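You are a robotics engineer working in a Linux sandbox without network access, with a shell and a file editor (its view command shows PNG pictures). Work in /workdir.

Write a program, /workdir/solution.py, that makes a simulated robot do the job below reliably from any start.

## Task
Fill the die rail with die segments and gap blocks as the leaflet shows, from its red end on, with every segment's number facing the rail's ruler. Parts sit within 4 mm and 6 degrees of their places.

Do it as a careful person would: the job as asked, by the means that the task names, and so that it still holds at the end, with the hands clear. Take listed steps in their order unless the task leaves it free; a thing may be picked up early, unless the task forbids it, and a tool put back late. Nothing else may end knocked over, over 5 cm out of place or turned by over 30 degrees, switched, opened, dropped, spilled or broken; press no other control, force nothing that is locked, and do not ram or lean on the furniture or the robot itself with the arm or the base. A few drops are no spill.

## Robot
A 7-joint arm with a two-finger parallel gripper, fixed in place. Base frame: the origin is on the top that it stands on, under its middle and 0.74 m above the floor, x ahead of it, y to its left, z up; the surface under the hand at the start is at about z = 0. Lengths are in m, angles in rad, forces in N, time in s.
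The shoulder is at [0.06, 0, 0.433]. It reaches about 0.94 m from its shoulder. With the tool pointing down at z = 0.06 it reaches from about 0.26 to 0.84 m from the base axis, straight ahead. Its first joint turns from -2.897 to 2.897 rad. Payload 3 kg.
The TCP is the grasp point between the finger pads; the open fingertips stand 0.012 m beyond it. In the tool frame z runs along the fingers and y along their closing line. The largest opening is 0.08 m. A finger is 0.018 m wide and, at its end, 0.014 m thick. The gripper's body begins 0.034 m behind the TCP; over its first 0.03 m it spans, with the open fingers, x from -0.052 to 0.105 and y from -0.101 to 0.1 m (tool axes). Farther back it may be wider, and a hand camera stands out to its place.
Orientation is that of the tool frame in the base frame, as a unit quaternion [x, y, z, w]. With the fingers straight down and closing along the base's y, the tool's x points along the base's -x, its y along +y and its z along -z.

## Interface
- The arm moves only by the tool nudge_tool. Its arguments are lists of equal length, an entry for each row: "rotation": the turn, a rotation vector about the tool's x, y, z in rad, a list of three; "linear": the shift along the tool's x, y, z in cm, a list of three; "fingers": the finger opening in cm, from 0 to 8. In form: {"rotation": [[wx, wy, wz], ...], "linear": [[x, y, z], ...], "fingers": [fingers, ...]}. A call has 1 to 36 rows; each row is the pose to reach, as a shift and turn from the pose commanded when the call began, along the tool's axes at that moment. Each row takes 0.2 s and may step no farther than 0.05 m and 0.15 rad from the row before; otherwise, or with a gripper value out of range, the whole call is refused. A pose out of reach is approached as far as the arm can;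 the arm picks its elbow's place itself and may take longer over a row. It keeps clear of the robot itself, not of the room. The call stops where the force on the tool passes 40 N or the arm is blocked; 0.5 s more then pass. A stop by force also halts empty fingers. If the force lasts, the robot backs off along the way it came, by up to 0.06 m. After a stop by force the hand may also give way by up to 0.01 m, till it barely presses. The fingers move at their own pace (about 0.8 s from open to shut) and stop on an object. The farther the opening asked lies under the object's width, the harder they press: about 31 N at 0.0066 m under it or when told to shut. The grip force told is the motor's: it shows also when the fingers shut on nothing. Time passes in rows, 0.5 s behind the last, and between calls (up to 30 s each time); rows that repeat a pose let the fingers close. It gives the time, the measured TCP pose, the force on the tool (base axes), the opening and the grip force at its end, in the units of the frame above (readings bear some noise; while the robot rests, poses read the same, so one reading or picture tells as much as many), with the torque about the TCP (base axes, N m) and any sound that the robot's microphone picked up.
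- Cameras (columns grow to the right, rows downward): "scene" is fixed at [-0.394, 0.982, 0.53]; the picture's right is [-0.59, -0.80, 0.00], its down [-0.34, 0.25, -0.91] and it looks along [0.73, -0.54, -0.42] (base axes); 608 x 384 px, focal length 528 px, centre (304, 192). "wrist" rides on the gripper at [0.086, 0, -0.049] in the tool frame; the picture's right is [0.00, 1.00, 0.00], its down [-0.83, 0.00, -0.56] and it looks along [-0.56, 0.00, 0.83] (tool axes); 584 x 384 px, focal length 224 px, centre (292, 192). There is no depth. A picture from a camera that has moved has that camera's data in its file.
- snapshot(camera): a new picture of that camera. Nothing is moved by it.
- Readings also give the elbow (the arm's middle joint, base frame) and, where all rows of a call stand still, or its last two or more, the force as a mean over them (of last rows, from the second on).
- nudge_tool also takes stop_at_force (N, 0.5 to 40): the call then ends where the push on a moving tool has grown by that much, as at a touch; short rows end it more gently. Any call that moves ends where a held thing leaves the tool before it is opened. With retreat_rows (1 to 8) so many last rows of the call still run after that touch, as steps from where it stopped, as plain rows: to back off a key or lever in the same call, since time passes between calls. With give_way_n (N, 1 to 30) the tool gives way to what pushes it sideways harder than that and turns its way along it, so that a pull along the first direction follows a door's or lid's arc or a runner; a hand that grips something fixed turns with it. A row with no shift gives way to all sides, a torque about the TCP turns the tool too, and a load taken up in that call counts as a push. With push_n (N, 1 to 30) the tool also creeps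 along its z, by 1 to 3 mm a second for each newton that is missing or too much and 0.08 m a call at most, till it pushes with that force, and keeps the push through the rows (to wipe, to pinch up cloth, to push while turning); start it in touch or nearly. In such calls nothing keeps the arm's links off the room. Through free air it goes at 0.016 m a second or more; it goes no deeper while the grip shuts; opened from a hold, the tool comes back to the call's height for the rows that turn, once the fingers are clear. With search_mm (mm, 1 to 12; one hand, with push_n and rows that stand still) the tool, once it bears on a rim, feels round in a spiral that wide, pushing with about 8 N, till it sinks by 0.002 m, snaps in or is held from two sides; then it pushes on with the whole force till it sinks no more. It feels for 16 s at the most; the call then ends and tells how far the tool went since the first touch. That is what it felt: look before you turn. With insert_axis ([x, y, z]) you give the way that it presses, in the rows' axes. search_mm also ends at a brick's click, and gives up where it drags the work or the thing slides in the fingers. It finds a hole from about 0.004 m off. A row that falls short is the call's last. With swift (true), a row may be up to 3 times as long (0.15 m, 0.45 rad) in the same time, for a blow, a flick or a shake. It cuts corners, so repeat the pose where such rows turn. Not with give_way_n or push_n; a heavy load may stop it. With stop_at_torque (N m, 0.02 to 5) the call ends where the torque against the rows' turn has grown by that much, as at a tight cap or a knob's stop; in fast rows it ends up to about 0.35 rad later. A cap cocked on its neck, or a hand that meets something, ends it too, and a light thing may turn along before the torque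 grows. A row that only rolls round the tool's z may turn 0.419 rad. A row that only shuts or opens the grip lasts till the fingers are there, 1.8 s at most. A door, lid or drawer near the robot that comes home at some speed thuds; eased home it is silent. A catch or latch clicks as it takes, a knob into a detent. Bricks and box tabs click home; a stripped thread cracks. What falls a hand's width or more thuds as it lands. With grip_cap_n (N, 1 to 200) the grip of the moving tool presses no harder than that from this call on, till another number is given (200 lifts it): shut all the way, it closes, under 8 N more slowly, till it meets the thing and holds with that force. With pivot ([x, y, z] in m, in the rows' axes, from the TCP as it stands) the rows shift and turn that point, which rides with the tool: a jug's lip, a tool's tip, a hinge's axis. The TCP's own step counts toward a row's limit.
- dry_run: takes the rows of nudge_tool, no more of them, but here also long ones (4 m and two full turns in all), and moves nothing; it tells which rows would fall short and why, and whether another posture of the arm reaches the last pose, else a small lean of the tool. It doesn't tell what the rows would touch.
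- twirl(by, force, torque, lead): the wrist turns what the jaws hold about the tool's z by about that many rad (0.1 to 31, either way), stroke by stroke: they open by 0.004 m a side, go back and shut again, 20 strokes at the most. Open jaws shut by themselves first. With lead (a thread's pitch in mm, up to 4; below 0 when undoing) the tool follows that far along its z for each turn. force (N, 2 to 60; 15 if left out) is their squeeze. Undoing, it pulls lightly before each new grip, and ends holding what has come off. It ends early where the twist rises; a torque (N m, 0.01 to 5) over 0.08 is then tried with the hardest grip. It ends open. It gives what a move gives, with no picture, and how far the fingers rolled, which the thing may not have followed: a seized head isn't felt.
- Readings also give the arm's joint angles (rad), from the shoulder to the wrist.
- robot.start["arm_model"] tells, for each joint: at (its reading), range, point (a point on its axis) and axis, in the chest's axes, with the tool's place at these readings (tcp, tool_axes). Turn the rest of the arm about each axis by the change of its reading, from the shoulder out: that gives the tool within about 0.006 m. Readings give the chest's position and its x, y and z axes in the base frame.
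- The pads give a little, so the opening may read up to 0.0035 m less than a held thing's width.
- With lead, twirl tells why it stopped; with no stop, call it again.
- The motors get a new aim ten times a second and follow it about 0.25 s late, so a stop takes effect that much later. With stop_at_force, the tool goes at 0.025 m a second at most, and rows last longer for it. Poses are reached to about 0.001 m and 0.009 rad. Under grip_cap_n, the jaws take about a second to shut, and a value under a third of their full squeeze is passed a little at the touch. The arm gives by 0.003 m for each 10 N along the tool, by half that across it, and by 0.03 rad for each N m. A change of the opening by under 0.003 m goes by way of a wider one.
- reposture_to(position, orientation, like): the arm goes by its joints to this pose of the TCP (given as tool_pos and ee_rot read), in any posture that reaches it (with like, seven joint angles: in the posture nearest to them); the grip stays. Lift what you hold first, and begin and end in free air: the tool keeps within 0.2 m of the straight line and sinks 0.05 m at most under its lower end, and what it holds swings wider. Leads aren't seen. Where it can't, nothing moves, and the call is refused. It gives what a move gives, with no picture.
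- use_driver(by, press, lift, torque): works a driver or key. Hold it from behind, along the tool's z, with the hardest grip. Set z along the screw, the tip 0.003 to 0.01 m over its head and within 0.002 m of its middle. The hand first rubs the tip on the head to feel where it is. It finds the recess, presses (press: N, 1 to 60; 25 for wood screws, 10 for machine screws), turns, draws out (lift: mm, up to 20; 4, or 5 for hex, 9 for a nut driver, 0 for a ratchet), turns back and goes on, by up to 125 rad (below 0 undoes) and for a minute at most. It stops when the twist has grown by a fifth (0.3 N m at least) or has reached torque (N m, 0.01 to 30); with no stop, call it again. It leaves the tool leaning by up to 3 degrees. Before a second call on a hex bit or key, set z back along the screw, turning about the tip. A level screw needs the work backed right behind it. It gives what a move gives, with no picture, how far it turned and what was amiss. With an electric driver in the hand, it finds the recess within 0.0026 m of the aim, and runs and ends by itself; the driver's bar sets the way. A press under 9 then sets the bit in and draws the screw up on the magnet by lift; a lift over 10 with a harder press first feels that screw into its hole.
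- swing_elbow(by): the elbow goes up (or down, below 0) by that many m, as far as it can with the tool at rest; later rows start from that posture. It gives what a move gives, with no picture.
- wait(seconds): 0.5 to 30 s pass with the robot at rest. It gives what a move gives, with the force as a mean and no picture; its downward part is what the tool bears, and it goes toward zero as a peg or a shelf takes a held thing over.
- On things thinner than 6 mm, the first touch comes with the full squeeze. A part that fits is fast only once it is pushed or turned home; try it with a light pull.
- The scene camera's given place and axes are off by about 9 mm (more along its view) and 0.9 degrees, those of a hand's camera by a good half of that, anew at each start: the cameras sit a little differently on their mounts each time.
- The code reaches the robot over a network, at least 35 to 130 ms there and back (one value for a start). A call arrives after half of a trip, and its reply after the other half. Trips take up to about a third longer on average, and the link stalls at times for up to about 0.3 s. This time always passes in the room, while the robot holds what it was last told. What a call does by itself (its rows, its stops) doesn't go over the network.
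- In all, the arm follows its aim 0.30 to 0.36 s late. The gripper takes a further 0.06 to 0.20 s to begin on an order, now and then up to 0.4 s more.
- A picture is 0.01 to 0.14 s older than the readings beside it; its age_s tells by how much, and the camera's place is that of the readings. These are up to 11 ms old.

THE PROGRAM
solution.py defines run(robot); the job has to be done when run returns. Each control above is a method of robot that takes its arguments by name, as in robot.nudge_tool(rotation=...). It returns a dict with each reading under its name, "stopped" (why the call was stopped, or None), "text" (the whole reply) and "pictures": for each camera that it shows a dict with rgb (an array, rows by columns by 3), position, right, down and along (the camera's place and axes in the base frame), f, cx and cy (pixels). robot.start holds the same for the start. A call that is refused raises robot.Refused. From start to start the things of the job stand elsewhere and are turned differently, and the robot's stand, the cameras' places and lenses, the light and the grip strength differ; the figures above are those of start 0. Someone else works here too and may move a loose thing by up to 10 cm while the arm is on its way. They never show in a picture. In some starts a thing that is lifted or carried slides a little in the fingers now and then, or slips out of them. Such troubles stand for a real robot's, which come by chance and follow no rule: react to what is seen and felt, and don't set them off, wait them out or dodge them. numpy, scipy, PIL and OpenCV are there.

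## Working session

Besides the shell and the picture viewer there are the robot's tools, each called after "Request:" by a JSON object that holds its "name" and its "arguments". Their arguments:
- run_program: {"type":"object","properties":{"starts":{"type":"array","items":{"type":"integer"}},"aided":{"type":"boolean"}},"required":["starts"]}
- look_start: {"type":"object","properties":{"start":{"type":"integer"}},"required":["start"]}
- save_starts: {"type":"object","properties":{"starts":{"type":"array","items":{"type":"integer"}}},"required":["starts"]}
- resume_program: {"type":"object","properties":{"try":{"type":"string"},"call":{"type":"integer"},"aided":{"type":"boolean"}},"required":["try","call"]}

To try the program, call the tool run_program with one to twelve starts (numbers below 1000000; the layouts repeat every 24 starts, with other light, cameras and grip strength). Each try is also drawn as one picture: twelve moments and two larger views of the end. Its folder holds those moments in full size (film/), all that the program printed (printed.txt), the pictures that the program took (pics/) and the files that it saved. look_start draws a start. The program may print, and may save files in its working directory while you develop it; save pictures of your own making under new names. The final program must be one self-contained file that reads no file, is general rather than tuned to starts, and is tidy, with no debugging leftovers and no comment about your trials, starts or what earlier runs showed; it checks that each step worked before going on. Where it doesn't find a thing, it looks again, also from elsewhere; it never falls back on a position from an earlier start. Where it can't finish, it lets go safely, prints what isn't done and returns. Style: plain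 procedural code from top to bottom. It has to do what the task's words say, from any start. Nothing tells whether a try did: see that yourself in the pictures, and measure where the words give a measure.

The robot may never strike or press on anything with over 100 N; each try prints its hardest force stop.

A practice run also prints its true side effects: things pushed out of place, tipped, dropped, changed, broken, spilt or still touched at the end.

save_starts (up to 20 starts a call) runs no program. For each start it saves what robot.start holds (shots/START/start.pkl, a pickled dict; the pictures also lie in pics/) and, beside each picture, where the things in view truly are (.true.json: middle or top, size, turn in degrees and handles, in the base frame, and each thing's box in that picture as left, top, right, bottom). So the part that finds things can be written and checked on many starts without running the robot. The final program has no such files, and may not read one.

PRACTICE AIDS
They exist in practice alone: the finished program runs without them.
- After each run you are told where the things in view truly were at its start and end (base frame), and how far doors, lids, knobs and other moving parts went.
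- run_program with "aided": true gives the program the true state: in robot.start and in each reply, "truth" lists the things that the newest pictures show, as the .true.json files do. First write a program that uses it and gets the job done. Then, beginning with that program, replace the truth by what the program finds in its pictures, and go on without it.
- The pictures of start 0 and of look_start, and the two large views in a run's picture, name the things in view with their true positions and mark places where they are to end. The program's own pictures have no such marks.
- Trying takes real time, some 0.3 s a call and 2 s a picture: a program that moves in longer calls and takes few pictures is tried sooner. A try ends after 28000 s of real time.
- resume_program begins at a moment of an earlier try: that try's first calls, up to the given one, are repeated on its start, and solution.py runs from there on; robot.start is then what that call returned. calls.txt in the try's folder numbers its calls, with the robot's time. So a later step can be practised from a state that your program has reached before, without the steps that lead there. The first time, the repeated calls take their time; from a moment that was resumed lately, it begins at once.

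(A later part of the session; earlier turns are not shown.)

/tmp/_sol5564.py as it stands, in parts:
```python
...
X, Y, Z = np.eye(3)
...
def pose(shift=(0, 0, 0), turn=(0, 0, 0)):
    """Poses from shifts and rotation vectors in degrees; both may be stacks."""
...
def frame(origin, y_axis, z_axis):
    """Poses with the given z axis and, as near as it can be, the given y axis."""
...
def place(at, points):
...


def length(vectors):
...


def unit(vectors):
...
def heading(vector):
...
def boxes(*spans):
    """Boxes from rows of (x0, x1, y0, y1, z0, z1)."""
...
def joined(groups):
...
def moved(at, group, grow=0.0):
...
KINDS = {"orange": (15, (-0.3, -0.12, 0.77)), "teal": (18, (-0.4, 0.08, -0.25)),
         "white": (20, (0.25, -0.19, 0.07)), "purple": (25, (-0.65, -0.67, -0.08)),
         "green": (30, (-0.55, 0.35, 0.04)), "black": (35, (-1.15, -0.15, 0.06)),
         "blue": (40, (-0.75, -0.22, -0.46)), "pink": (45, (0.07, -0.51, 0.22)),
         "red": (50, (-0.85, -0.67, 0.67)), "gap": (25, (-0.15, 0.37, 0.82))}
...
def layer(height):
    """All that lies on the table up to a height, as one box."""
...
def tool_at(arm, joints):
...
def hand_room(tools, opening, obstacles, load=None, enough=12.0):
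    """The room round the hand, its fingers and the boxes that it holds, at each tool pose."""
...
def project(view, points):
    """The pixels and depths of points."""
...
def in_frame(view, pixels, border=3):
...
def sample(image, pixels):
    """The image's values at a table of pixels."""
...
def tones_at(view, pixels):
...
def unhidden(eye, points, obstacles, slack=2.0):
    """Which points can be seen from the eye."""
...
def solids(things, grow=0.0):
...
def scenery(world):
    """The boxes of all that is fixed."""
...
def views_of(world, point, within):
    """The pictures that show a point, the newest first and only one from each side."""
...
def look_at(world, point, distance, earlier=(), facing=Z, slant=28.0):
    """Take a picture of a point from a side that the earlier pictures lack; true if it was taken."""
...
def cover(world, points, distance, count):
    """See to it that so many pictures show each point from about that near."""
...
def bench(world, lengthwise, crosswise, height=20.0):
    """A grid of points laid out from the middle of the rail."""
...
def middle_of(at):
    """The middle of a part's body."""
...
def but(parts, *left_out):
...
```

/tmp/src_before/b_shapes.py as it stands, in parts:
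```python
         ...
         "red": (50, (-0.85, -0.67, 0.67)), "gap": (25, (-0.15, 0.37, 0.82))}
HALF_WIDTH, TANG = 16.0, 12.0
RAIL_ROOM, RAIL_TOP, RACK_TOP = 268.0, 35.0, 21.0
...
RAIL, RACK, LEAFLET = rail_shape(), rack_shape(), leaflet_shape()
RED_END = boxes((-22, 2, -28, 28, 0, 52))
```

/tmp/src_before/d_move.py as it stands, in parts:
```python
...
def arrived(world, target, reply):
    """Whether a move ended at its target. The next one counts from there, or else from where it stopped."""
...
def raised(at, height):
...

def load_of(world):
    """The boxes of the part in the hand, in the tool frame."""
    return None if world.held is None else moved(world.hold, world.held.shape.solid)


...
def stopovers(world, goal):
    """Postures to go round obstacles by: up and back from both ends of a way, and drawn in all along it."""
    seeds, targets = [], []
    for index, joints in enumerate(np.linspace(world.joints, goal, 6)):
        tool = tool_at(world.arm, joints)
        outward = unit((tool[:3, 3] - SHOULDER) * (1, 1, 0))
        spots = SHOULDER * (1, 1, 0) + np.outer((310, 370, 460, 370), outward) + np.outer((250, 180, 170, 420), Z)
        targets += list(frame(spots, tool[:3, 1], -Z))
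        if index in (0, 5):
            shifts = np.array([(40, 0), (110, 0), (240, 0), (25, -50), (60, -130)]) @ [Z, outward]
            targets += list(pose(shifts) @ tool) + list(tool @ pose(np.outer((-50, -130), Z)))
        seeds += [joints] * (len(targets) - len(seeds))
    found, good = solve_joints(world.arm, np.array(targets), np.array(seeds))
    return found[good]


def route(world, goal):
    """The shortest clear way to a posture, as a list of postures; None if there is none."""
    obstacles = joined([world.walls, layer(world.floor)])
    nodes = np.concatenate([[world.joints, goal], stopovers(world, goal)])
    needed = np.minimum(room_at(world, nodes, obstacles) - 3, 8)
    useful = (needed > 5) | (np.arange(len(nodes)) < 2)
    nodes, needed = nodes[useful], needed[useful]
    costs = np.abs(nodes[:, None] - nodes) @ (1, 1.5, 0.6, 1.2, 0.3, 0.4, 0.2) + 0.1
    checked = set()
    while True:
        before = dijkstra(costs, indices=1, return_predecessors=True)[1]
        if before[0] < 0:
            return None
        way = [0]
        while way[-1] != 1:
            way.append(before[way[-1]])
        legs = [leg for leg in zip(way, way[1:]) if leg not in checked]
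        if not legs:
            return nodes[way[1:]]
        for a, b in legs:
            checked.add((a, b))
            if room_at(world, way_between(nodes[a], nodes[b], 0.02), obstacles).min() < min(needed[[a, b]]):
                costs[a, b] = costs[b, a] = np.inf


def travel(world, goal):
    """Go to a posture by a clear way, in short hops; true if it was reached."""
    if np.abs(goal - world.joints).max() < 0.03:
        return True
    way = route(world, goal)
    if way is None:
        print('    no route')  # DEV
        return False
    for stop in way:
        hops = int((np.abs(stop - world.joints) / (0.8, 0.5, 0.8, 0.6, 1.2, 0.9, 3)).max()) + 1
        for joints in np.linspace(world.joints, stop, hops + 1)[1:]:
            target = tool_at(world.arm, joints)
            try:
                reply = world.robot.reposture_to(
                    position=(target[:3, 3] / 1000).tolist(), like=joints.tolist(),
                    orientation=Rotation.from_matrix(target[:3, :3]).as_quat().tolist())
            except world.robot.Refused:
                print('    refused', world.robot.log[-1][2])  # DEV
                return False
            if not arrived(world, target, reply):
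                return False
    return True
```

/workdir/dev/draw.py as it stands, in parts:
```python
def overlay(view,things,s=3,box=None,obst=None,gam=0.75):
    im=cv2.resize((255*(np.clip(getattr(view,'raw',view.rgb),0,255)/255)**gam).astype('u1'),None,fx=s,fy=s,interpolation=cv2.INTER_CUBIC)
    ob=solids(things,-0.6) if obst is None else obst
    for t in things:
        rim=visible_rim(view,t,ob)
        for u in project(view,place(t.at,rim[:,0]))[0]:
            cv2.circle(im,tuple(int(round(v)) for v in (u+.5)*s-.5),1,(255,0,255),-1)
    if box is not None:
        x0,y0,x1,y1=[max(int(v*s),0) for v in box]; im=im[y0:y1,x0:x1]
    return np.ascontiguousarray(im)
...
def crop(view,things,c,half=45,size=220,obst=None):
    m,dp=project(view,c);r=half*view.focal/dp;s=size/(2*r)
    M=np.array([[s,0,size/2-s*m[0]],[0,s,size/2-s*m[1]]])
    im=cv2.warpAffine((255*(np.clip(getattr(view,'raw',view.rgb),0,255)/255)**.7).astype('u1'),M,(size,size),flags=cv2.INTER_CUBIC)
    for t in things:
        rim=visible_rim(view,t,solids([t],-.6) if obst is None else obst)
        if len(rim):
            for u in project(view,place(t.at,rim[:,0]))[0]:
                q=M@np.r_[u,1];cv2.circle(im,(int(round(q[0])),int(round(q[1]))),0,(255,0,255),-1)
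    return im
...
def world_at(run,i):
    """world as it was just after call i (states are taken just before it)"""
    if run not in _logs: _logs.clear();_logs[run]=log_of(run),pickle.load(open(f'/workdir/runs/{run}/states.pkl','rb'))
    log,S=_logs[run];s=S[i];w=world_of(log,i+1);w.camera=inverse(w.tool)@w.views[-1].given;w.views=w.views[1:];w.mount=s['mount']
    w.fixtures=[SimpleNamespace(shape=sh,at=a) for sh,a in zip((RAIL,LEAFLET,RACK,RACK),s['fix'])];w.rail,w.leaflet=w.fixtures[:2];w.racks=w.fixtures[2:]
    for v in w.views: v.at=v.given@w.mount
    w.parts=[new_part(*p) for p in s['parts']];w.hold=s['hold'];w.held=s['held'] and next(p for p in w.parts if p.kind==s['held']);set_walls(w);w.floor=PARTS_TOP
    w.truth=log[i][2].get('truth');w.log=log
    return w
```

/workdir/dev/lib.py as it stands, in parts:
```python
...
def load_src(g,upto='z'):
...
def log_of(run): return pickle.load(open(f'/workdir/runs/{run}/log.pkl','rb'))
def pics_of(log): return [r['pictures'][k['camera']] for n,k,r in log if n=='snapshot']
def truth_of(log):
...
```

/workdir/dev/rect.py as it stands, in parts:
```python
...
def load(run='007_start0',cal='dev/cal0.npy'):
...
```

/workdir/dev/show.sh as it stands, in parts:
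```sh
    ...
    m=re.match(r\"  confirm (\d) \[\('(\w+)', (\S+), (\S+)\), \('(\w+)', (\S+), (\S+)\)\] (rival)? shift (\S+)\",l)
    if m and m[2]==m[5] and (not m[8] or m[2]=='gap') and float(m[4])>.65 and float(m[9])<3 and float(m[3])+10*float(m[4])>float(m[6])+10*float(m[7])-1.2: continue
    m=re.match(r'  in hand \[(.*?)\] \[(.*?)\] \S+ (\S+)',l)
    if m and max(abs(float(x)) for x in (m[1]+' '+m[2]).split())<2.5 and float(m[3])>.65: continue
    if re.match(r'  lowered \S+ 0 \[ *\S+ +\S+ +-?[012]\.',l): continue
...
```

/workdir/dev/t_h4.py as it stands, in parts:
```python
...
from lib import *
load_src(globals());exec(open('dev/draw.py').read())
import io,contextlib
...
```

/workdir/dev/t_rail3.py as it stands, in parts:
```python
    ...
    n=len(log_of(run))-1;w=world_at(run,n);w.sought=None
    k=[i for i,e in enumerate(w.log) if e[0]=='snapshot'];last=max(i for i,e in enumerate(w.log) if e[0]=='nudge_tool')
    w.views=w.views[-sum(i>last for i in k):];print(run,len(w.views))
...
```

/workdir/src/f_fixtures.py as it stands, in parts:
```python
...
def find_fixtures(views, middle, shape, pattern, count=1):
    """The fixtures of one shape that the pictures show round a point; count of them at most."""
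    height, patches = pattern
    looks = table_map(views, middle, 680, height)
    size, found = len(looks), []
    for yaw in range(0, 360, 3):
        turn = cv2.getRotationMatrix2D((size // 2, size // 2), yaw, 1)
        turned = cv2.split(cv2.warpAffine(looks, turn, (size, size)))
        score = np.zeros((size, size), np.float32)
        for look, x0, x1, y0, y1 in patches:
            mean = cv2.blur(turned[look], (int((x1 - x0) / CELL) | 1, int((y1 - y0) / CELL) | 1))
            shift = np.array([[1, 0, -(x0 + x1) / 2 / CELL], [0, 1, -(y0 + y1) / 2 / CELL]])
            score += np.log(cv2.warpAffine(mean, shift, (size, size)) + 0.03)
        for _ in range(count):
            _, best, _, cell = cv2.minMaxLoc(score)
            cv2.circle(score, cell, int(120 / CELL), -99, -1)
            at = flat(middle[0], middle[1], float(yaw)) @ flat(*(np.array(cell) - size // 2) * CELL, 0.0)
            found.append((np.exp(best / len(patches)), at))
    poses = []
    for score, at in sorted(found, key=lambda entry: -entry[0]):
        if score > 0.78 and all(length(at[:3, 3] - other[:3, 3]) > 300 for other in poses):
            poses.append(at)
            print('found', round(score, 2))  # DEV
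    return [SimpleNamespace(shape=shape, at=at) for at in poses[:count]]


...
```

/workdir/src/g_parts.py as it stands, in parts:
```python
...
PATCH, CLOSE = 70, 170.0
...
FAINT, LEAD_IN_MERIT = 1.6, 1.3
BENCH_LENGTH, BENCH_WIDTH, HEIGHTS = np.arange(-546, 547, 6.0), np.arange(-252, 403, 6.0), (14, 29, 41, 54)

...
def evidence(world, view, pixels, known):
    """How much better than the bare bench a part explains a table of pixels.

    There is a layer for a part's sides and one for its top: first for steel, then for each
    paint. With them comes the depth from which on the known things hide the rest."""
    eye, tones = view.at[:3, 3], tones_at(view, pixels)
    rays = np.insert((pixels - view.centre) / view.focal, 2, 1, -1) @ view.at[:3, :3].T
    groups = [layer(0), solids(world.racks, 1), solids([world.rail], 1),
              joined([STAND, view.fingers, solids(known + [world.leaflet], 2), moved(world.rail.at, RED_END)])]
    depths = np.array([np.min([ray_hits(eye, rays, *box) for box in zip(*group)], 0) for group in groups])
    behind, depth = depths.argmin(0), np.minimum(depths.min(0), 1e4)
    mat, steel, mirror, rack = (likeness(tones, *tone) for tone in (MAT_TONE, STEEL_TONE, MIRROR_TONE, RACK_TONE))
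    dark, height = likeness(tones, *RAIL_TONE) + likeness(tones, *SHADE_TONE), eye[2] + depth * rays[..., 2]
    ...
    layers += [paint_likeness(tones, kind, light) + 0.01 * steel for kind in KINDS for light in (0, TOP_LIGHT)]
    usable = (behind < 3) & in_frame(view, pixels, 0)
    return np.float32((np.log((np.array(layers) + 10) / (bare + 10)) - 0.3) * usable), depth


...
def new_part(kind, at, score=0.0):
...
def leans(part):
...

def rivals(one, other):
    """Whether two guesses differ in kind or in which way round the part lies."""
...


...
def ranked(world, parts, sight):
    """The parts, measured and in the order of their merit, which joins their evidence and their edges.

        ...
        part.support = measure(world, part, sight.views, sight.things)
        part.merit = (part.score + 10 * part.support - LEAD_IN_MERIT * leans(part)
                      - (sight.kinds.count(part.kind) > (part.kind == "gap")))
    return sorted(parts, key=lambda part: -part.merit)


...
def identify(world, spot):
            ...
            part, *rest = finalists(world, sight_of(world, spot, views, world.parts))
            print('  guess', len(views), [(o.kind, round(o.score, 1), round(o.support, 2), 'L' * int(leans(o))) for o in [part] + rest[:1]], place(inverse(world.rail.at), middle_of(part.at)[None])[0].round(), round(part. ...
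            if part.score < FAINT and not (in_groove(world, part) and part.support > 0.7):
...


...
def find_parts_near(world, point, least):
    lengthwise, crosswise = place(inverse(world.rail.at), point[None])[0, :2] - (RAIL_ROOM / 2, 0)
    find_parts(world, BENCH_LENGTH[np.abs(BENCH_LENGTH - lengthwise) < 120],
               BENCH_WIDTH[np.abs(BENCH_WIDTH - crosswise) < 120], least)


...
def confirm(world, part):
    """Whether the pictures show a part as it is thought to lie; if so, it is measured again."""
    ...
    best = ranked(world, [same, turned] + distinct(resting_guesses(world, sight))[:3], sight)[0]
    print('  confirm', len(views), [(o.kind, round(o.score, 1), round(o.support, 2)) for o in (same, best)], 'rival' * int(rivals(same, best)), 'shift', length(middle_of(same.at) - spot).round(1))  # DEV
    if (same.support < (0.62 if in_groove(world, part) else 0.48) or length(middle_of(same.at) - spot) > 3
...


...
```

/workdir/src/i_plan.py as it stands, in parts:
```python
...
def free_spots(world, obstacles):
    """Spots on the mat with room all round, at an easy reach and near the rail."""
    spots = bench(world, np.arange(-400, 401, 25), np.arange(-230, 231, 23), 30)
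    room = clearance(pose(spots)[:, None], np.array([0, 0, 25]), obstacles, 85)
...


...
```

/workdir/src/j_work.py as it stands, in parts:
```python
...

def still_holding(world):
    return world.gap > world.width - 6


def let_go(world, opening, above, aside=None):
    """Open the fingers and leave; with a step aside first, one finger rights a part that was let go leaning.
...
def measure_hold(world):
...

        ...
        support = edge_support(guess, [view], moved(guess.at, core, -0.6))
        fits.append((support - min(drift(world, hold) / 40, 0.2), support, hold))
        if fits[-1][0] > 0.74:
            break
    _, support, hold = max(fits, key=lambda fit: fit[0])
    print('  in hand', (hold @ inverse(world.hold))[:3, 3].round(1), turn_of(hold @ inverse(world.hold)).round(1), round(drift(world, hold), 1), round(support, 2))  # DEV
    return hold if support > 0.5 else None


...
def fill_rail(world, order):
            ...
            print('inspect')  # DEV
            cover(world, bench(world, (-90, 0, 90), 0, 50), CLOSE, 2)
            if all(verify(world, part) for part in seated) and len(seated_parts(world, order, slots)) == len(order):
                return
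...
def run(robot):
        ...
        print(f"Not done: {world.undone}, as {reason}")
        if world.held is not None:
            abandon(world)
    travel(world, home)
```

View /workdir/dev/a.png

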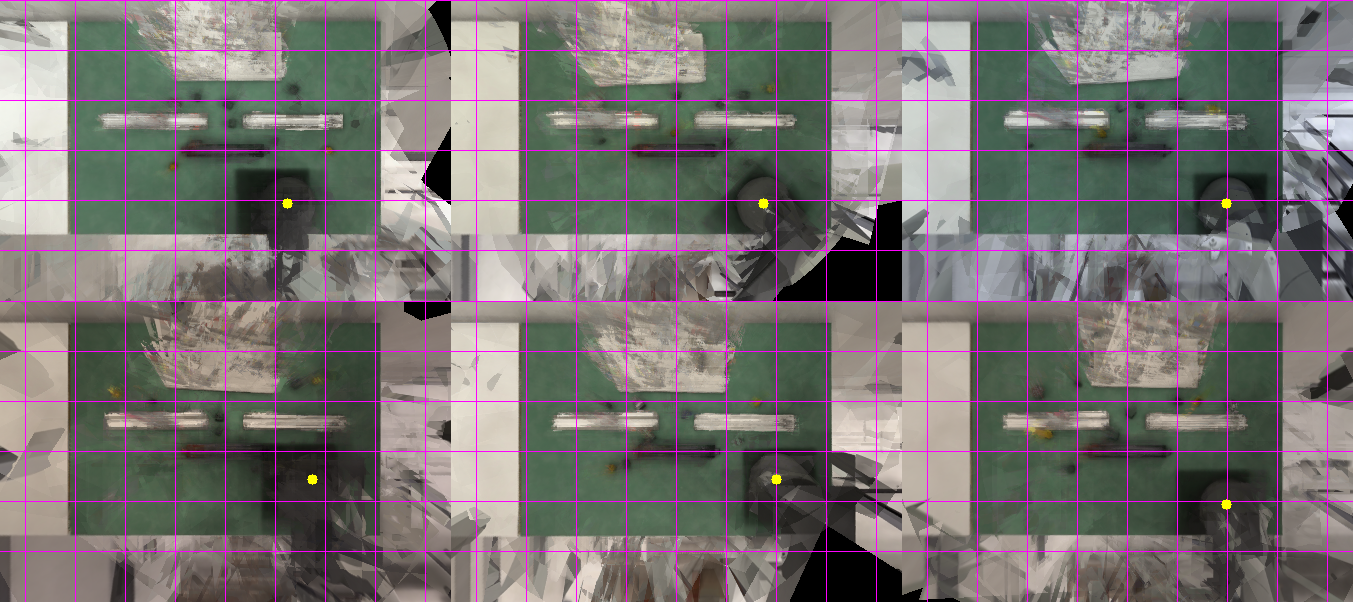

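```bash
cd /workdir && cat > /tmp/t.py <<'EOF'
import sys;sys.path.insert(0,'dev')
from lib import *
load_src(globals());exec(open('dev/draw.py').read().replace('),0,(255,0,255),-1)','),1,(255,0,255),-1)'))
rows=[]
for run,kind,lo,hi in [('019_start130','black',484,512),('019_start120','white',120,150)]:
    log=log_of(run);S=pickle.load(open(f'runs/{run}/states.pkl','rb'));ims=[]
    for i in [i for i in range(lo,hi) if log[i][0]=='snapshot'][:6]:
        w=world_at(run,i);p=[p for p in w.parts if p.kind==kind]
        if not p: continue
        p=p[0]
        if w.held: p.at=w.tool@w.hold
        t=[(np.round(t['centre'],3),round(t['yaw']),round(t['tilt'])) for t in w.truth if t['name'].startswith(kind)]
        print(run,i,bool(w.held),t,place(p.at,21*Z[None])[0].round(),heading(p.at[:3,0]).round(),p.at[2,:3].round(2))
        ims.append(crop(w.views[-1],[p],middle_of(p.at),half=42,size=230))
    rows.append(np.hstack(ims+[0*ims[0]]*(6-len(ims))))
cv2.imwrite('dev/a.png',np.vstack(rows)[...,::-1])
EOF
python /tmp/t.py
```

```text
019_start130 488 False [(array([0.11, 0.47, 0.02]), 0, 90)] [107. 473.  16.] -180.0 [0. 1. 0.]
019_start130 492 False [(array([0.11, 0.47, 0.02]), 0, 90)] [107. 473.  16.] -180.0 [0. 1. 0.]
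019_start130 494 False [(array([0.11, 0.47, 0.02]), 0, 90)] [107. 473.  16.] -180.0 [0. 1. 0.]
019_start130 496 False [(array([0.11, 0.47, 0.02]), 0, 90)] [106. 473.  16.] -180.0 [0. 1. 0.]
019_start130 498 False [(array([0.11, 0.47, 0.02]), 0, 90)] [106. 473.  16.] -180.0 [0. 1. 0.]
019_start120 125 False [(array([ 0.4 , -0.01,  0.02]), 103, 90)] [400. -13.  16.] 103.0 [0. 1. 0.]
019_start120 128 False [(array([ 0.4 , -0.01,  0.02]), 103, 90)] [400. -12.  16.] 103.0 [0. 1. 0.]
019_start120 130 False [(array([ 0.4 , -0.01,  0.02]), 103, 90)] [400. -12.  16.] 103.0 [0. 1. 0.]
019_start120 142 True [(array([0.03, 0.45, 0.1 ]), 0, 2)] [ 31. 474. 101.] 0.0 [-0. -0.  1.]
019_start120 147 True [(array([0.09, 0.48, 0.1 ]), -120, 53)] [100. 475. 101.] -120.0 [ 0. -0.  1.]
```

View /workdir/dev/a.png

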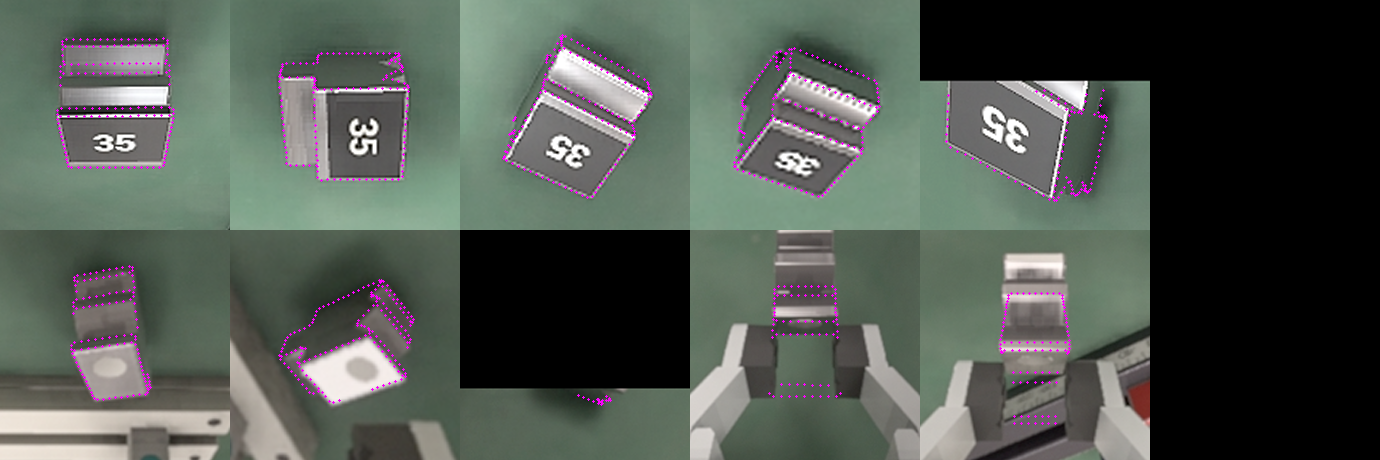

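```bash
cd /workdir && cat > dev/t_lab.py <<'EOF'
import sys;sys.path.insert(0,'dev')
from lib import *
load_src(globals());exec(open('dev/draw.py').read())
D={k:[] for k in KINDS if k!='gap'}
xs,zs=np.arange(-12,12.01,.25),np.arange(42,11.9,-.25)
G=np.stack(np.meshgrid(xs,[-16.],zs,indexing='ij'),-1)[:,0].swapaxes(0,1)
for d in sorted(glob.glob('runs/019*'))+sorted(glob.glob('runs/017*')):
    log=log_of(d[5:]);S=pickle.load(open(f'{d}/states.pkl','rb'));i=min(i for i in S if len(S[i]['parts'])>=10 and log[i][0]=='nudge_tool')
    w=world_at(d[5:],i)
    for p in w.parts:
        if p.kind=='gap': continue
        c=place(p.at,np.array([[0,-16,28.]]))
        for v in w.views:
            px,dp=project(v,c);cos=-unit(v.at[:3,3]-c[0])@p.at[:3,1]
            if cos>.3 and dp[0]<230 and in_frame(v,px,20)[0] and unhidden(v.at[:3,3],c,joined([scenery(w),v.fingers,solids(but(w.parts,p))]))[0]:
                D[p.kind].append((cos/dp[0],sample(v.rgb,project(v,place(p.at,G.reshape(-1,3)).reshape(G.shape))[0])))
pickle.dump(D,open('/tmp/lab.pkl','wb'))
rows=[]
for k,L in D.items():
    L=[x[1] for x in sorted(L,key=lambda x:-x[0])];n=[im/im[30:90,25:72].mean()*110 for im in L]
    rows.append(np.vstack([np.mean(n[:max(len(n)//2,1)],0),L[0],L[len(L)//2],L[-1]]));print(k,len(L),end=' ')
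im=np.clip(np.hstack(rows),0,255).astype('u1');cv2.imwrite('dev/a.png',cv2.resize(im,None,fx=1.5,fy=1.5)[...,::-1])
EOF
python dev/t_lab.py
```

```text
orange 15 teal 6 white 7 purple 12 green 14 black 12 blue 10 pink 12 red 10 
```

View /workdir/dev/a.png

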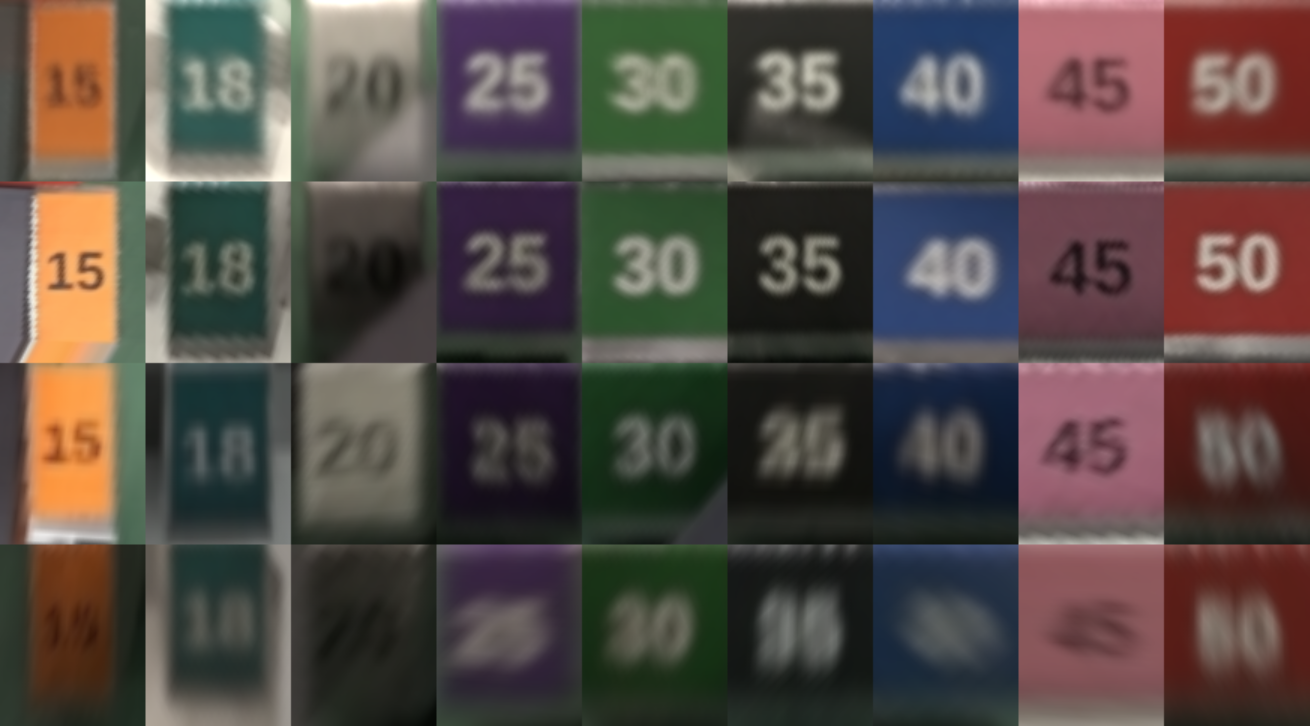

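```bash
cd /workdir && python - <<'EOF'
def sub(f, a, b, n=1):
    s = open(f).read()
    assert s.count(a) == n, (f, a, s.count(a))
    open(f, 'w').write(s.replace(a, b))
f='/workdir/src/g_parts.py'
sub(f,'''def rivals(one, other):''','''def strokes_of(image):
    return cv2.GaussianBlur(image, (0, 0), 1.2) - cv2.GaussianBlur(image, (0, 0), 4)


@lru_cache
def number_of(kind):
    """The strokes of the number on a segment's label, at two pixels to the millimetre."""
    text = cv2.putText(np.zeros((100, 140), np.uint8), str(KINDS[kind][0]), (10, 80), cv2.FONT_HERSHEY_SIMPLEX, 2.5, 255, 8)
    left, top, wide, high = cv2.boundingRect(text)
    width = min(27.0, 1.3 * KINDS[kind][0])
    size = 2 * round(width / 2), 2 * round(width / 3)
    text = cv2.resize(np.float32(text[top:top + high, left:left + wide]), size, interpolation=cv2.INTER_AREA)
    return strokes_of(np.pad(text, 10))[8:-8, 8:-8] * (-1 if kind in DARK_INK else 1)


def legibility(part, sight):
    """How well the pictures show a part's number where it ought to be: up to 1, or 0 if none can."""
    if part.kind == "gap":
        return 0.0
    number, scores = number_of(part.kind), []
    down, right = (np.linspace(1 - size, size - 1, size) / 4 for size in np.add(number.shape, 8))
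    points = place(part.at, np.stack(np.broadcast_arrays(right, -HALF_WIDTH, 28.2 - down[:, None]), -1))
    corners = points[[6, 6, -7, -7], [6, -7, 6, -7]]
    for view in sight.views:
        if (-unit(view.at[:3, 3] - corners[0]) @ part.at[:3, 1] > 0.3 and in_frame(view, project(view, corners)[0]).all()
                and unhidden(view.at[:3, 3], corners, joined([sight.things, view.fingers])).all()):
            seen = strokes_of(tones_at(view, project(view, points)[0])[..., 0].copy())
            scores.append(cv2.matchTemplate(seen, number, cv2.TM_CCOEFF_NORMED).max())
    return max(scores, default=0.0)


def rivals(one, other):''')
sub('/workdir/src/b_shapes.py','HALF_WIDTH, TANG = 16.0, 12.0','DARK_INK = "orange", "white", "pink"\nHALF_WIDTH, TANG = 16.0, 12.0')
EOF
cat > dev/t_lab2.py <<'EOF'
import sys;sys.path.insert(0,'dev')
from lib import *
load_src(globals());exec(open('dev/draw.py').read())
for a in sys.argv[1:]: exec(a)
R={k:([],[],[]) for k in KINDS if k!='gap'}
for d in sorted(glob.glob('runs/019*')):
    log=log_of(d[5:]);S=pickle.load(open(f'{d}/states.pkl','rb'));i=min(i for i in S if len(S[i]['parts'])>=10 and log[i][0]=='nudge_tool')
    w=world_at(d[5:],i)
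    for p in w.parts:
        if p.kind=='gap': continue
        for v in views_of(w,middle_of(p.at),260):
            s=SimpleNamespace(views=[v],things=joined([scenery(w),solids(but(w.parts,p))]))
            a=legibility(p,s)
            if a: R[p.kind][0].append(a);R[p.kind][2].append(max(legibility(new_part(k,p.at),s) for k in R if k!=p.kind)-a)
            for t in (180*Z,90*X,-90*X,90*Z,180*Y,180*X):
                b=legibility(new_part(p.kind,p.at@pose(26*Z)@pose(turn=t)@pose(-26*Z)),s)
                if b and t[1]==0: R[p.kind][1].append(b)
for k,(a,b,c) in R.items(): print(k,len(a),'right',np.percentile(a,(0,20,50,90)),len(b),'wrong',np.percentile(b,(50,90,100)),'other kind',np.percentile(c,(50,100)))
cv2.imwrite('dev/b.png',cv2.resize(np.hstack([np.pad(number_of(k),((0,22-len(number_of(k))),(0,2))) for k in R])+128,None,fx=4,fy=4))
EOF
python dev/t_lab2.py
```

```text
orange 8 right [0.67 0.71 0.74 0.76] 38 wrong [0.23 0.36 0.42] other kind [-0.39 -0.31]
teal 5 right [0.59 0.65 0.71 0.79] 42 wrong [0.14 0.22 0.32] other kind [-0.24 -0.09]
white 4 right [0.49 0.58 0.69 0.76] 69 wrong [0.21 0.33 0.4 ] other kind [-0.29 -0.  ]
purple 8 right [0.56 0.64 0.75 0.86] 44 wrong [0.24 0.37 0.49] other kind [-0.19 -0.08]
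green 13 right [0.61 0.63 0.7  0.78] 45 wrong [0.19 0.27 0.37] other kind [-0.06  0.01]
black 8 right [0.55 0.63 0.68 0.73] 43 wrong [0.22 0.34 0.37] other kind [0.02 0.11]
blue 4 right [0.61 0.65 0.71 0.76] 45 wrong [0.17 0.25 0.3 ] other kind [-0.19 -0.08]
pink 8 right [0.51 0.67 0.76 0.82] 54 wrong [0.16 0.23 0.37] other kind [-0.26 -0.02]
red 5 right [0.58 0.63 0.71 0.87] 33 wrong [0.19 0.26 0.32] other kind [-0.09 -0.06][ WARN:0@7.865] global loadsave.cpp:1063 imwrite_ Unsupported depth image for selected encoder is fallbacked to CV_8U.
```

```bash
cd /workdir && python - <<'EOF'
def sub(f, a, b, n=1):
    s = open(f).read()
    assert s.count(a) == n, (f, a, s.count(a))
    open(f, 'w').write(s.replace(a, b))
f='/workdir/src/g_parts.py'
sub(f,'''    """How well the pictures show a part's number where it ought to be: up to 1, or 0 if none can."""''',
'''    """How much better than by chance the pictures show a part's number where it ought to be; 0 if none can."""''')
sub(f,'''TM_CCOEFF_NORMED).max())
''','''TM_CCOEFF_NORMED).max() - 0.42)
''')
sub(f,'return max(scores, default=0.0)','return max(scores + [-0.15]) if scores else 0.0')
sub(f,'which joins their evidence and their edges.','which joins their evidence, edges and number.')
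sub(f,'part.score + 10 * part.support - LEAD_IN_MERIT * leans(part)\n','part.score + 10 * part.support + 7 * legibility(part, sight) - LEAD_IN_MERIT * leans(part)\n')
sub(f,"round(o.support, 2), 'L' * int(leans(o))","round(o.support, 2), round(o.merit, 1), 'L' * int(leans(o))")
sub(f,"round(o.support, 2)) for o in (same, best)], 'rival' * int(rivals(same, best)), 'shift', length(middle_of(same.at) - spot).round(1))","round(o.support, 2)) for o in (same, best)], 'rival' * int(rivals(same, best)), 'shift', length(middle_of(same.at) - spot).round(1), 'behind', round(best.merit - same.merit, 1), round(turned.merit - same.merit, 1))")
sub(f,'groups = [layer(0), solids(world.racks, 1),','groups = [moved(world.rail.at, TABLE), solids(world.racks, 1),')
sub(f,'usable = (behind < 3) & in_frame(view, pixels, 0)','usable = (behind < 3) & (depth < 1e4) & in_frame(view, pixels, 0)')
sub(f,'np.arange(-546, 547, 6.0), np.arange(-252, 403, 6.0)','np.arange(-606, 607, 6.0), np.arange(-318, 481, 6.0)')
sub(f,'- lengthwise) < 120]','- lengthwise) < 150]')
sub(f,'- crosswise) < 120]','- crosswise) < 150]')
sub('/workdir/src/b_shapes.py','RED_END = boxes((-22, 2, -28, 28, 0, 52))','''# The red end and the table under the mat, in the rail's frame.
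RED_END, TABLE = boxes((-22, 2, -28, 28, 0, 52)), boxes((-480, 748, -328, 505, -1, 0))''')
f='/workdir/src/j_work.py'
sub(f,'''support, hold))
''','''hold))
''')
sub(f,'_, support, hold = max(fits','score, hold = max(fits')
sub(f,'round(support, 2))  # DEV','round(score, 2))  # DEV')
sub(f,'return hold if support > 0.5 else None','return hold if score > 0.45 else None')
sub(f,'''def still_holding(world):
    return world.gap > world.width - 6


''','')
sub(f,'''            cover(world, bench(world, (-90, 0, 90), 0, 50), CLOSE, 2)
''','''            for point in bench(world, (-70, 70), 0, 50):
                look_at(world, point, CLOSE, facing=unit(Z - world.rail.at[:3, 1]), slant=0)
            cover(world, bench(world, (-90, 0, 90), 0, 50), CLOSE, 3)
''')
f='/workdir/src/d_move.py'
sub(f,'def load_of(world):','''def still_holding(world):
    return world.gap > world.width - 6


def load_of(world):''')
sub(f,'''    """Postures to go round obstacles by: up and back from both ends of a way, and drawn in all along it."""''',
'''    """Postures to go round obstacles by: up and back from both ends of a way, and just clear or drawn in along it."""''')
sub(f,'''        if index in (0, 5):
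''','''        room = hand_room(tool[None], world.opening, layer(world.floor), load_of(world), 300)[0]
        targets += [raised(tool, 25 - room)]
        if index in (0, 5):
''')
sub(f,'''    """The shortest clear way to a posture, as a list of postures; None if there is none."""''',
'''    """The shortest clear way to a posture, low if a part is carried, as a list of postures; None if there is none."""''')
sub(f,'''    checked = set()
''','''    if world.held is not None:
        costs += np.maximum(tool_at(world.arm, nodes)[:, 2, 3] - 140, 0) / 120
    checked = set()
''')
sub(f,'''    """Go to a posture by a clear way, in short hops; true if it was reached."""''','''    """Go to a posture by a clear way, in hops that are short and gentle if a part is carried; true if it was reached."""''')
sub(f,'''        hops = int((np.abs(stop - world.joints) / (0.8, 0.5, 0.8, 0.6, 1.2, 0.9, 3)).max()) + 1
        for joints in np.linspace(world.joints, stop, hops + 1)[1:]:
''','''        hops = (np.abs(stop - world.joints) / (0.8, 0.5, 0.8, 0.6, 1.2, 0.9, 3)).max()
        if world.held is not None:
            hops = max(hops, length(np.diff(tool_at(world.arm, np.linspace(world.joints, stop, 9))[:, :3, 3], axis=0)).sum() / 90)
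        for joints in np.linspace(world.joints, stop, int(hops) + 2)[1:]:
''')
sub(f,'''            if not arrived(world, target, reply):
''','''            if not arrived(world, target, reply) or world.held is not None and not still_holding(world):
''')
f='/workdir/src/i_plan.py'
sub(f,'''    """Spots on the mat with room all round, at an easy reach and near the rail."""
    spots = bench(world, np.arange(-400, 401, 25), np.arange(-230, 231, 23), 30)''','''    """Spots on the mat with room all round, at an easy reach, near the rail and well off the table's edge."""
    spots = bench(world, np.arange(-400, 401, 25), np.arange(-161, 231, 23), 30)''')
s=open('/workdir/dev/show.sh').read()
s=s.replace(r"shift (\S+)\",l)",r"shift (\S+) behind (\S+) (\S+)\",l)").replace("if m and m[2]==m[5] and (not m[8] or m[2]=='gap') and float(m[4])>.65 and float(m[9])<3 and float(m[3])+10*float(m[4])>float(m[6])+10*float(m[7])-1.2: continue","if m and float(m[4])>.62 and float(m[9])<3 and float(m[10])<1.3 and float(m[11])<.5: continue").replace("float(m[3])>.65","float(m[3])>.58")
open('/workdir/dev/show.sh','w').write(s)
EOF
cat dev/t_plan2.py; cat > /tmp/t.py <<'EOF'
import sys;sys.path.insert(0,'dev')
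from lib import *
load_src(globals());exec(open('dev/draw.py').read());np.set_printoptions(legacy='1.25')
for run,kind,i,n in [('019_start130','black',488,1),('019_start130','black',494,3),('019_start120','white',125,1),('019_start120','white',128,2)]:
    w=world_at(run,i);w.views=w.views[-n:];w.sought=kind;p=[p for p in w.parts if p.kind==kind][0];print(confirm(w,p))
EOF
python /tmp/t.py; sed -n '/^1 white X tilt 30/,/in hand/p' runs/019_start120/out.txt | cut -c1-130 | head -20
```

```text
import sys;sys.argv+=['']*0
from t_plan import *
def perturb(w,part,rng):
    for _ in range(200):
        a=rng.uniform(0,6.3);r=rng.uniform(30,100);rest=part.shape.rests[rng.choice(8,p=[.25,.25,.25,.07,.07,.03,.03,.05])]
        at=flat(part.at[0,3]+r*np.cos(a),part.at[1,3]+r*np.sin(a),rng.uniform(0,360))@rest
        b=moved(at,part.shape.solid)
        if clearance(b[0][None],b[1],things_round(w,part))[0]>3: part.at=at;return
def go(w,goal):
    t=time.time();r=route(w,goal);w.joints=goal;w.slow=max(w.slow,time.time()-t);return '' if r is not None else ' NOROUTE'
for k in eval(sys.argv[1]):
    rng=np.random.default_rng(k);w=true_world(k%24,rng)
    if w is None: continue
    w.failed_grips=[];w.slow=0;start=0;done=[];out=[];t0=time.time();n=0
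    w.joints=postures(w.arm,frame(bench(w,0,0,250)[0],w.rail.at[:3,1],-Z)[None])[0][0]
    for kind in ORDER:
        c=[p for p in w.parts if p.kind==kind and not any(p is d for d in done)]
        if not c: start+=KINDS[kind][0];continue
        part=c[0];slot=slot_pose(w,start,kind);steps=[]
        if rng.random()<.5: perturb(w,part,rng)
        where=place(inverse(w.rail.at),middle_of(part.at)[None])[0].round(),part.at[2,:3].round(1),int(length(part.at[:2,3]))
        for _ in range(5):
            pl=plan_pick(w,part,slot);n+=1
            if pl is None: steps.append('NONE');break
            w.held=None;w.opening=pl.opening;a=go(w,pl.above);w.held,w.hold,w.gap=part,pl.hold,pl.width;b=go(w,pl.landing.above)
            steps.append(describe(part,pl)+a+b.lower());part.at=pl.landing.at;part.moves+=1
            if pl.landing.slot is not None: break
        part.at=slot;done.append(part);start+=KINDS[kind][0]
        if len(steps)>3 or 'NO' in ''.join(steps).upper(): out.append(kind+str(where).replace('array','')+': '+', '.join(steps))
    print(k,'%.0fs'%(time.time()-t0),n,'slow %.1f'%w.slow,' | '.join(out),flush=True)
  confirm 1 [('black', 9.7, 0.65), ('black', 10.2, 0.91)] rival shift 0.3 behind 5.6 4.7
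False
  confirm 3 [('black', 9.9, 0.72), ('black', 9.5, 0.79)] rival shift 0.3 behind 3.0 3.0
False
  confirm 1 [('white', 6.0, 0.8), ('white', 6.0, 0.81)]  shift 0.4 behind 0.1 -3.7
True
  confirm 2 [('white', 6.2, 0.71), ('white', 6.3, 0.71)]  shift 0.4 behind 0.0 -2.6
True
1 white X tilt 30 [-0.  6. 32.] op 48.0 mat 0 cost 6.1 call 120
  confirm 1 [('white', 6.0, 0.8), ('white', 6.0, 0.81)]  shift 0.4
spot 2.5 [464. 174.   0.]
  guess 2 [('white', -1.2, 0.14, ''), ('orange', -1.3, 0.16, '')] [478. 167.  22.] 1.0
spot 2.5 [656. 216.   0.]
  guess 2 [('white', -0.9, 0.08, 'L'), ('white', -1.4, 0.12, 'L')] [668. 201.  52.] 0.9
  at grip [ 0.  -0.2 -0.5] [-0.  -0.  -0.1] [ 0.7  0.  -0.3]
  gripped 20.0 20.0 [-0.4  -0.48  0.45]
  lifted 19.2 [-0.3  0.4 -1.5]
  in hand [-6.2 -0.  12.5] [-0.  49.2  0. ] 32.6 0.52
```

```bash
cd /workdir && export OMP_NUM_THREADS=1 OPENBLAS_NUM_THREADS=1; (python dev/t_plan2.py 'range(24,36)' > /tmp/o1 2>&1 & python dev/t_plan2.py 'range(36,48)' >/tmp/o2 2>&1; wait); cat /tmp/o1 /tmp/o2 | cut -c1-260
```

```text
24 43s 16 slow 0.6 
25 39s 16 slow 0.3 
26 26s 14 slow 0.4 
27 23s 13 slow 0.3 
28 39s 15 slow 1.2 green(([378., -34.,  19.]), ([ 0. , -0.8,  0.7]), 174): NONE
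29 22s 13 slow 0.5 
30 48s 18 slow 0.6 
31 17s 11 slow 0.5 
32 25s 16 slow 0.2 
33 24s 14 slow 0.2 blue(([389., -34.,  16.]), ([0., 1., 0.]), 204): NONE
34 35s 17 slow 0.4 
35 42s 17 slow 0.6 
36 51s 16 slow 0.2 
37 31s 14 slow 0.9 
38 60s 20 slow 0.7 
39 32s 18 slow 0.5 
40 25s 14 slow 0.1 gap(([520.,  59.,   8.]), ([ 0.,  0., -1.]), 276): NONE
41 36s 18 slow 0.4 
42 14s 12 slow 1.1 
43 26s 15 slow 0.2 blue(([101.,  59.,  16.]), ([0., 1., 0.]), 425): NONE
44 24s 15 slow 0.1 orange(([-304.,  201.,    8.]), ([-1.,  0.,  0.]), 912): NONE
45 22s 15 slow 0.2 
46 31s 14 slow 0.2 black(([183.,  56.,  20.]), ([ 0.,  0., -1.]), 502): NONE
47 28s 14 slow 0.4 
```

```bash
cd /workdir; ls; ls src dev; wc -l src/*; cat dev/mk.sh dev/shim.py dev/chaos.py
```

```text
__pycache__
dev
pics
runs
shots
solution.py
src
start0
dev:
a.png
b.png
ba.py
base.py
both.sh
brief.sh
c.png
cal0.npy
chaos.py
collect.py
draw.py
fit007.pkl
fit007b.pkl
grid.py
handview.py
lib.py
m0.png
m1.png
m2.png
m3.png
mk.sh
mont.py
rect.py
replay.py
shim.py
show.sh
t_carve.py
t_cmd.py
t_col.py
t_conf.py
t_dims.py
t_find.py
t_fit.py
t_h.py
t_h2.py
t_h3.py
t_h4.py
t_h5.py
t_id.py
t_id2.py
t_ik.py
t_lab.py
t_lab2.py
t_leaf.py
t_leaf2.py
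t_lens.py
t_mos.py
t_plan.py
t_plan2.py
t_plate.py
t_plate2.py
t_r.py
t_rail.py
t_rail2.py
t_rail3.py
t_rt.py
t_show.py
t_tone.py
t_v.py
t_x.py
tones.pkl
wide.py

src:
a_head.py
b_shapes.py
c_arm.py
d_move.py
e_see.py
f_fixtures.py
g_parts.py
i_plan.py
j_work.py
  142 src/a_head.py
  117 src/b_shapes.py
  146 src/c_arm.py
  132 src/d_move.py
  204 src/e_see.py
  116 src/f_fixtures.py
  407 src/g_parts.py
  182 src/i_plan.py
  279 src/j_work.py
 1725 total
#!/bin/bash
cd /workdir; cat src/*.py "$@" > solution.py; python -m py_compile solution.py


# ---- development shim (not part of the final program)
import pickle as _pk, time as _time, traceback as _tb
class _Cap(BaseException): pass
class _Rec:
    def __init__(s, robot):
        s._r = robot; s.start = robot.start; s.Refused = robot.Refused; s.log = [('start', {}, robot.start)]; s.states = {}; s.t = _time.time()
    def __getattr__(s, name):
        f = getattr(s._r, name)
        def call(**k):
            w = s.world
            if len(s.log) > 900: raise _Cap()
            s.states[len(s.log)] = dict(mount=w.mount.copy(), fix=[f.at.copy() for f in w.fixtures], parts=[(p.kind, p.at.copy()) for p in w.parts], held=w.held and w.held.kind, hold=getattr(w, 'hold', None))
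            try: r = f(**k)
            except s.Refused as e:
                s.log.append((name, k, e.args)); raise
            s.log.append((name, k, r)); return r
        return call
_run = run
def run(robot):
    rec = _Rec(robot); t = _time.time(); c = _time.process_time()
    import sys as _sys; _out = _sys.stdout; _sys.stdout = open('out.txt', 'w')
    np.set_printoptions(suppress=True, legacy='1.25')
    try: _run(rec)
    except (Exception, _Cap): print(_tb.format_exc())
    finally:
        _sys.stdout.close(); _sys.stdout = _out; print(''.join(open('out.txt').readlines()[-2:]).strip()[-200:])
        _pk.dump(rec.log, open('log.pkl', 'wb')); _pk.dump(rec.states, open('states.pkl', 'wb'))
        print('real %.0f s, cpu %.0f s, calls %d' % (_time.time() - t, _time.process_time() - c, len(rec.log)))


# ---- development only: lets go of the part on purpose, to practise the recovery
_rng = None
def _drop(world, spread, low):
    t = pose((*_rng.uniform(-spread, spread, 2), 0)) @ world.aim
    glide(world, t, 20)
    w = world.opening
    print('  CHAOS drop', world.held.kind, place(inverse(world.rail.at), middle_of(world.tool @ world.hold)[None])[0].round(), 'call', len(world.robot.log))
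    set_fingers(world, min(world.width + 10, 80)); world.robot.wait(seconds=0.5); set_fingers(world, w)
_put = put
def put(world, part, landing, slot, spare):
    global _rng
    if _rng is None: _rng = np.random.default_rng(int(abs(world.rail.at[0, 3]) * 1000)); world.drops = 0
    u = _rng.random()
    if world.drops < _DROPS and u < 0.7:
        world.drops += 1
        if u < 0.2: _drop(world, 30, 0)
        elif travel(world, landing.above): _drop(world, 30 if u < 0.6 else 1, 0)
        if not still_holding(world):
            abandon(world); look_round(world, part); return
    _put(world, part, landing, slot, spare)
_DROPS = 7
```

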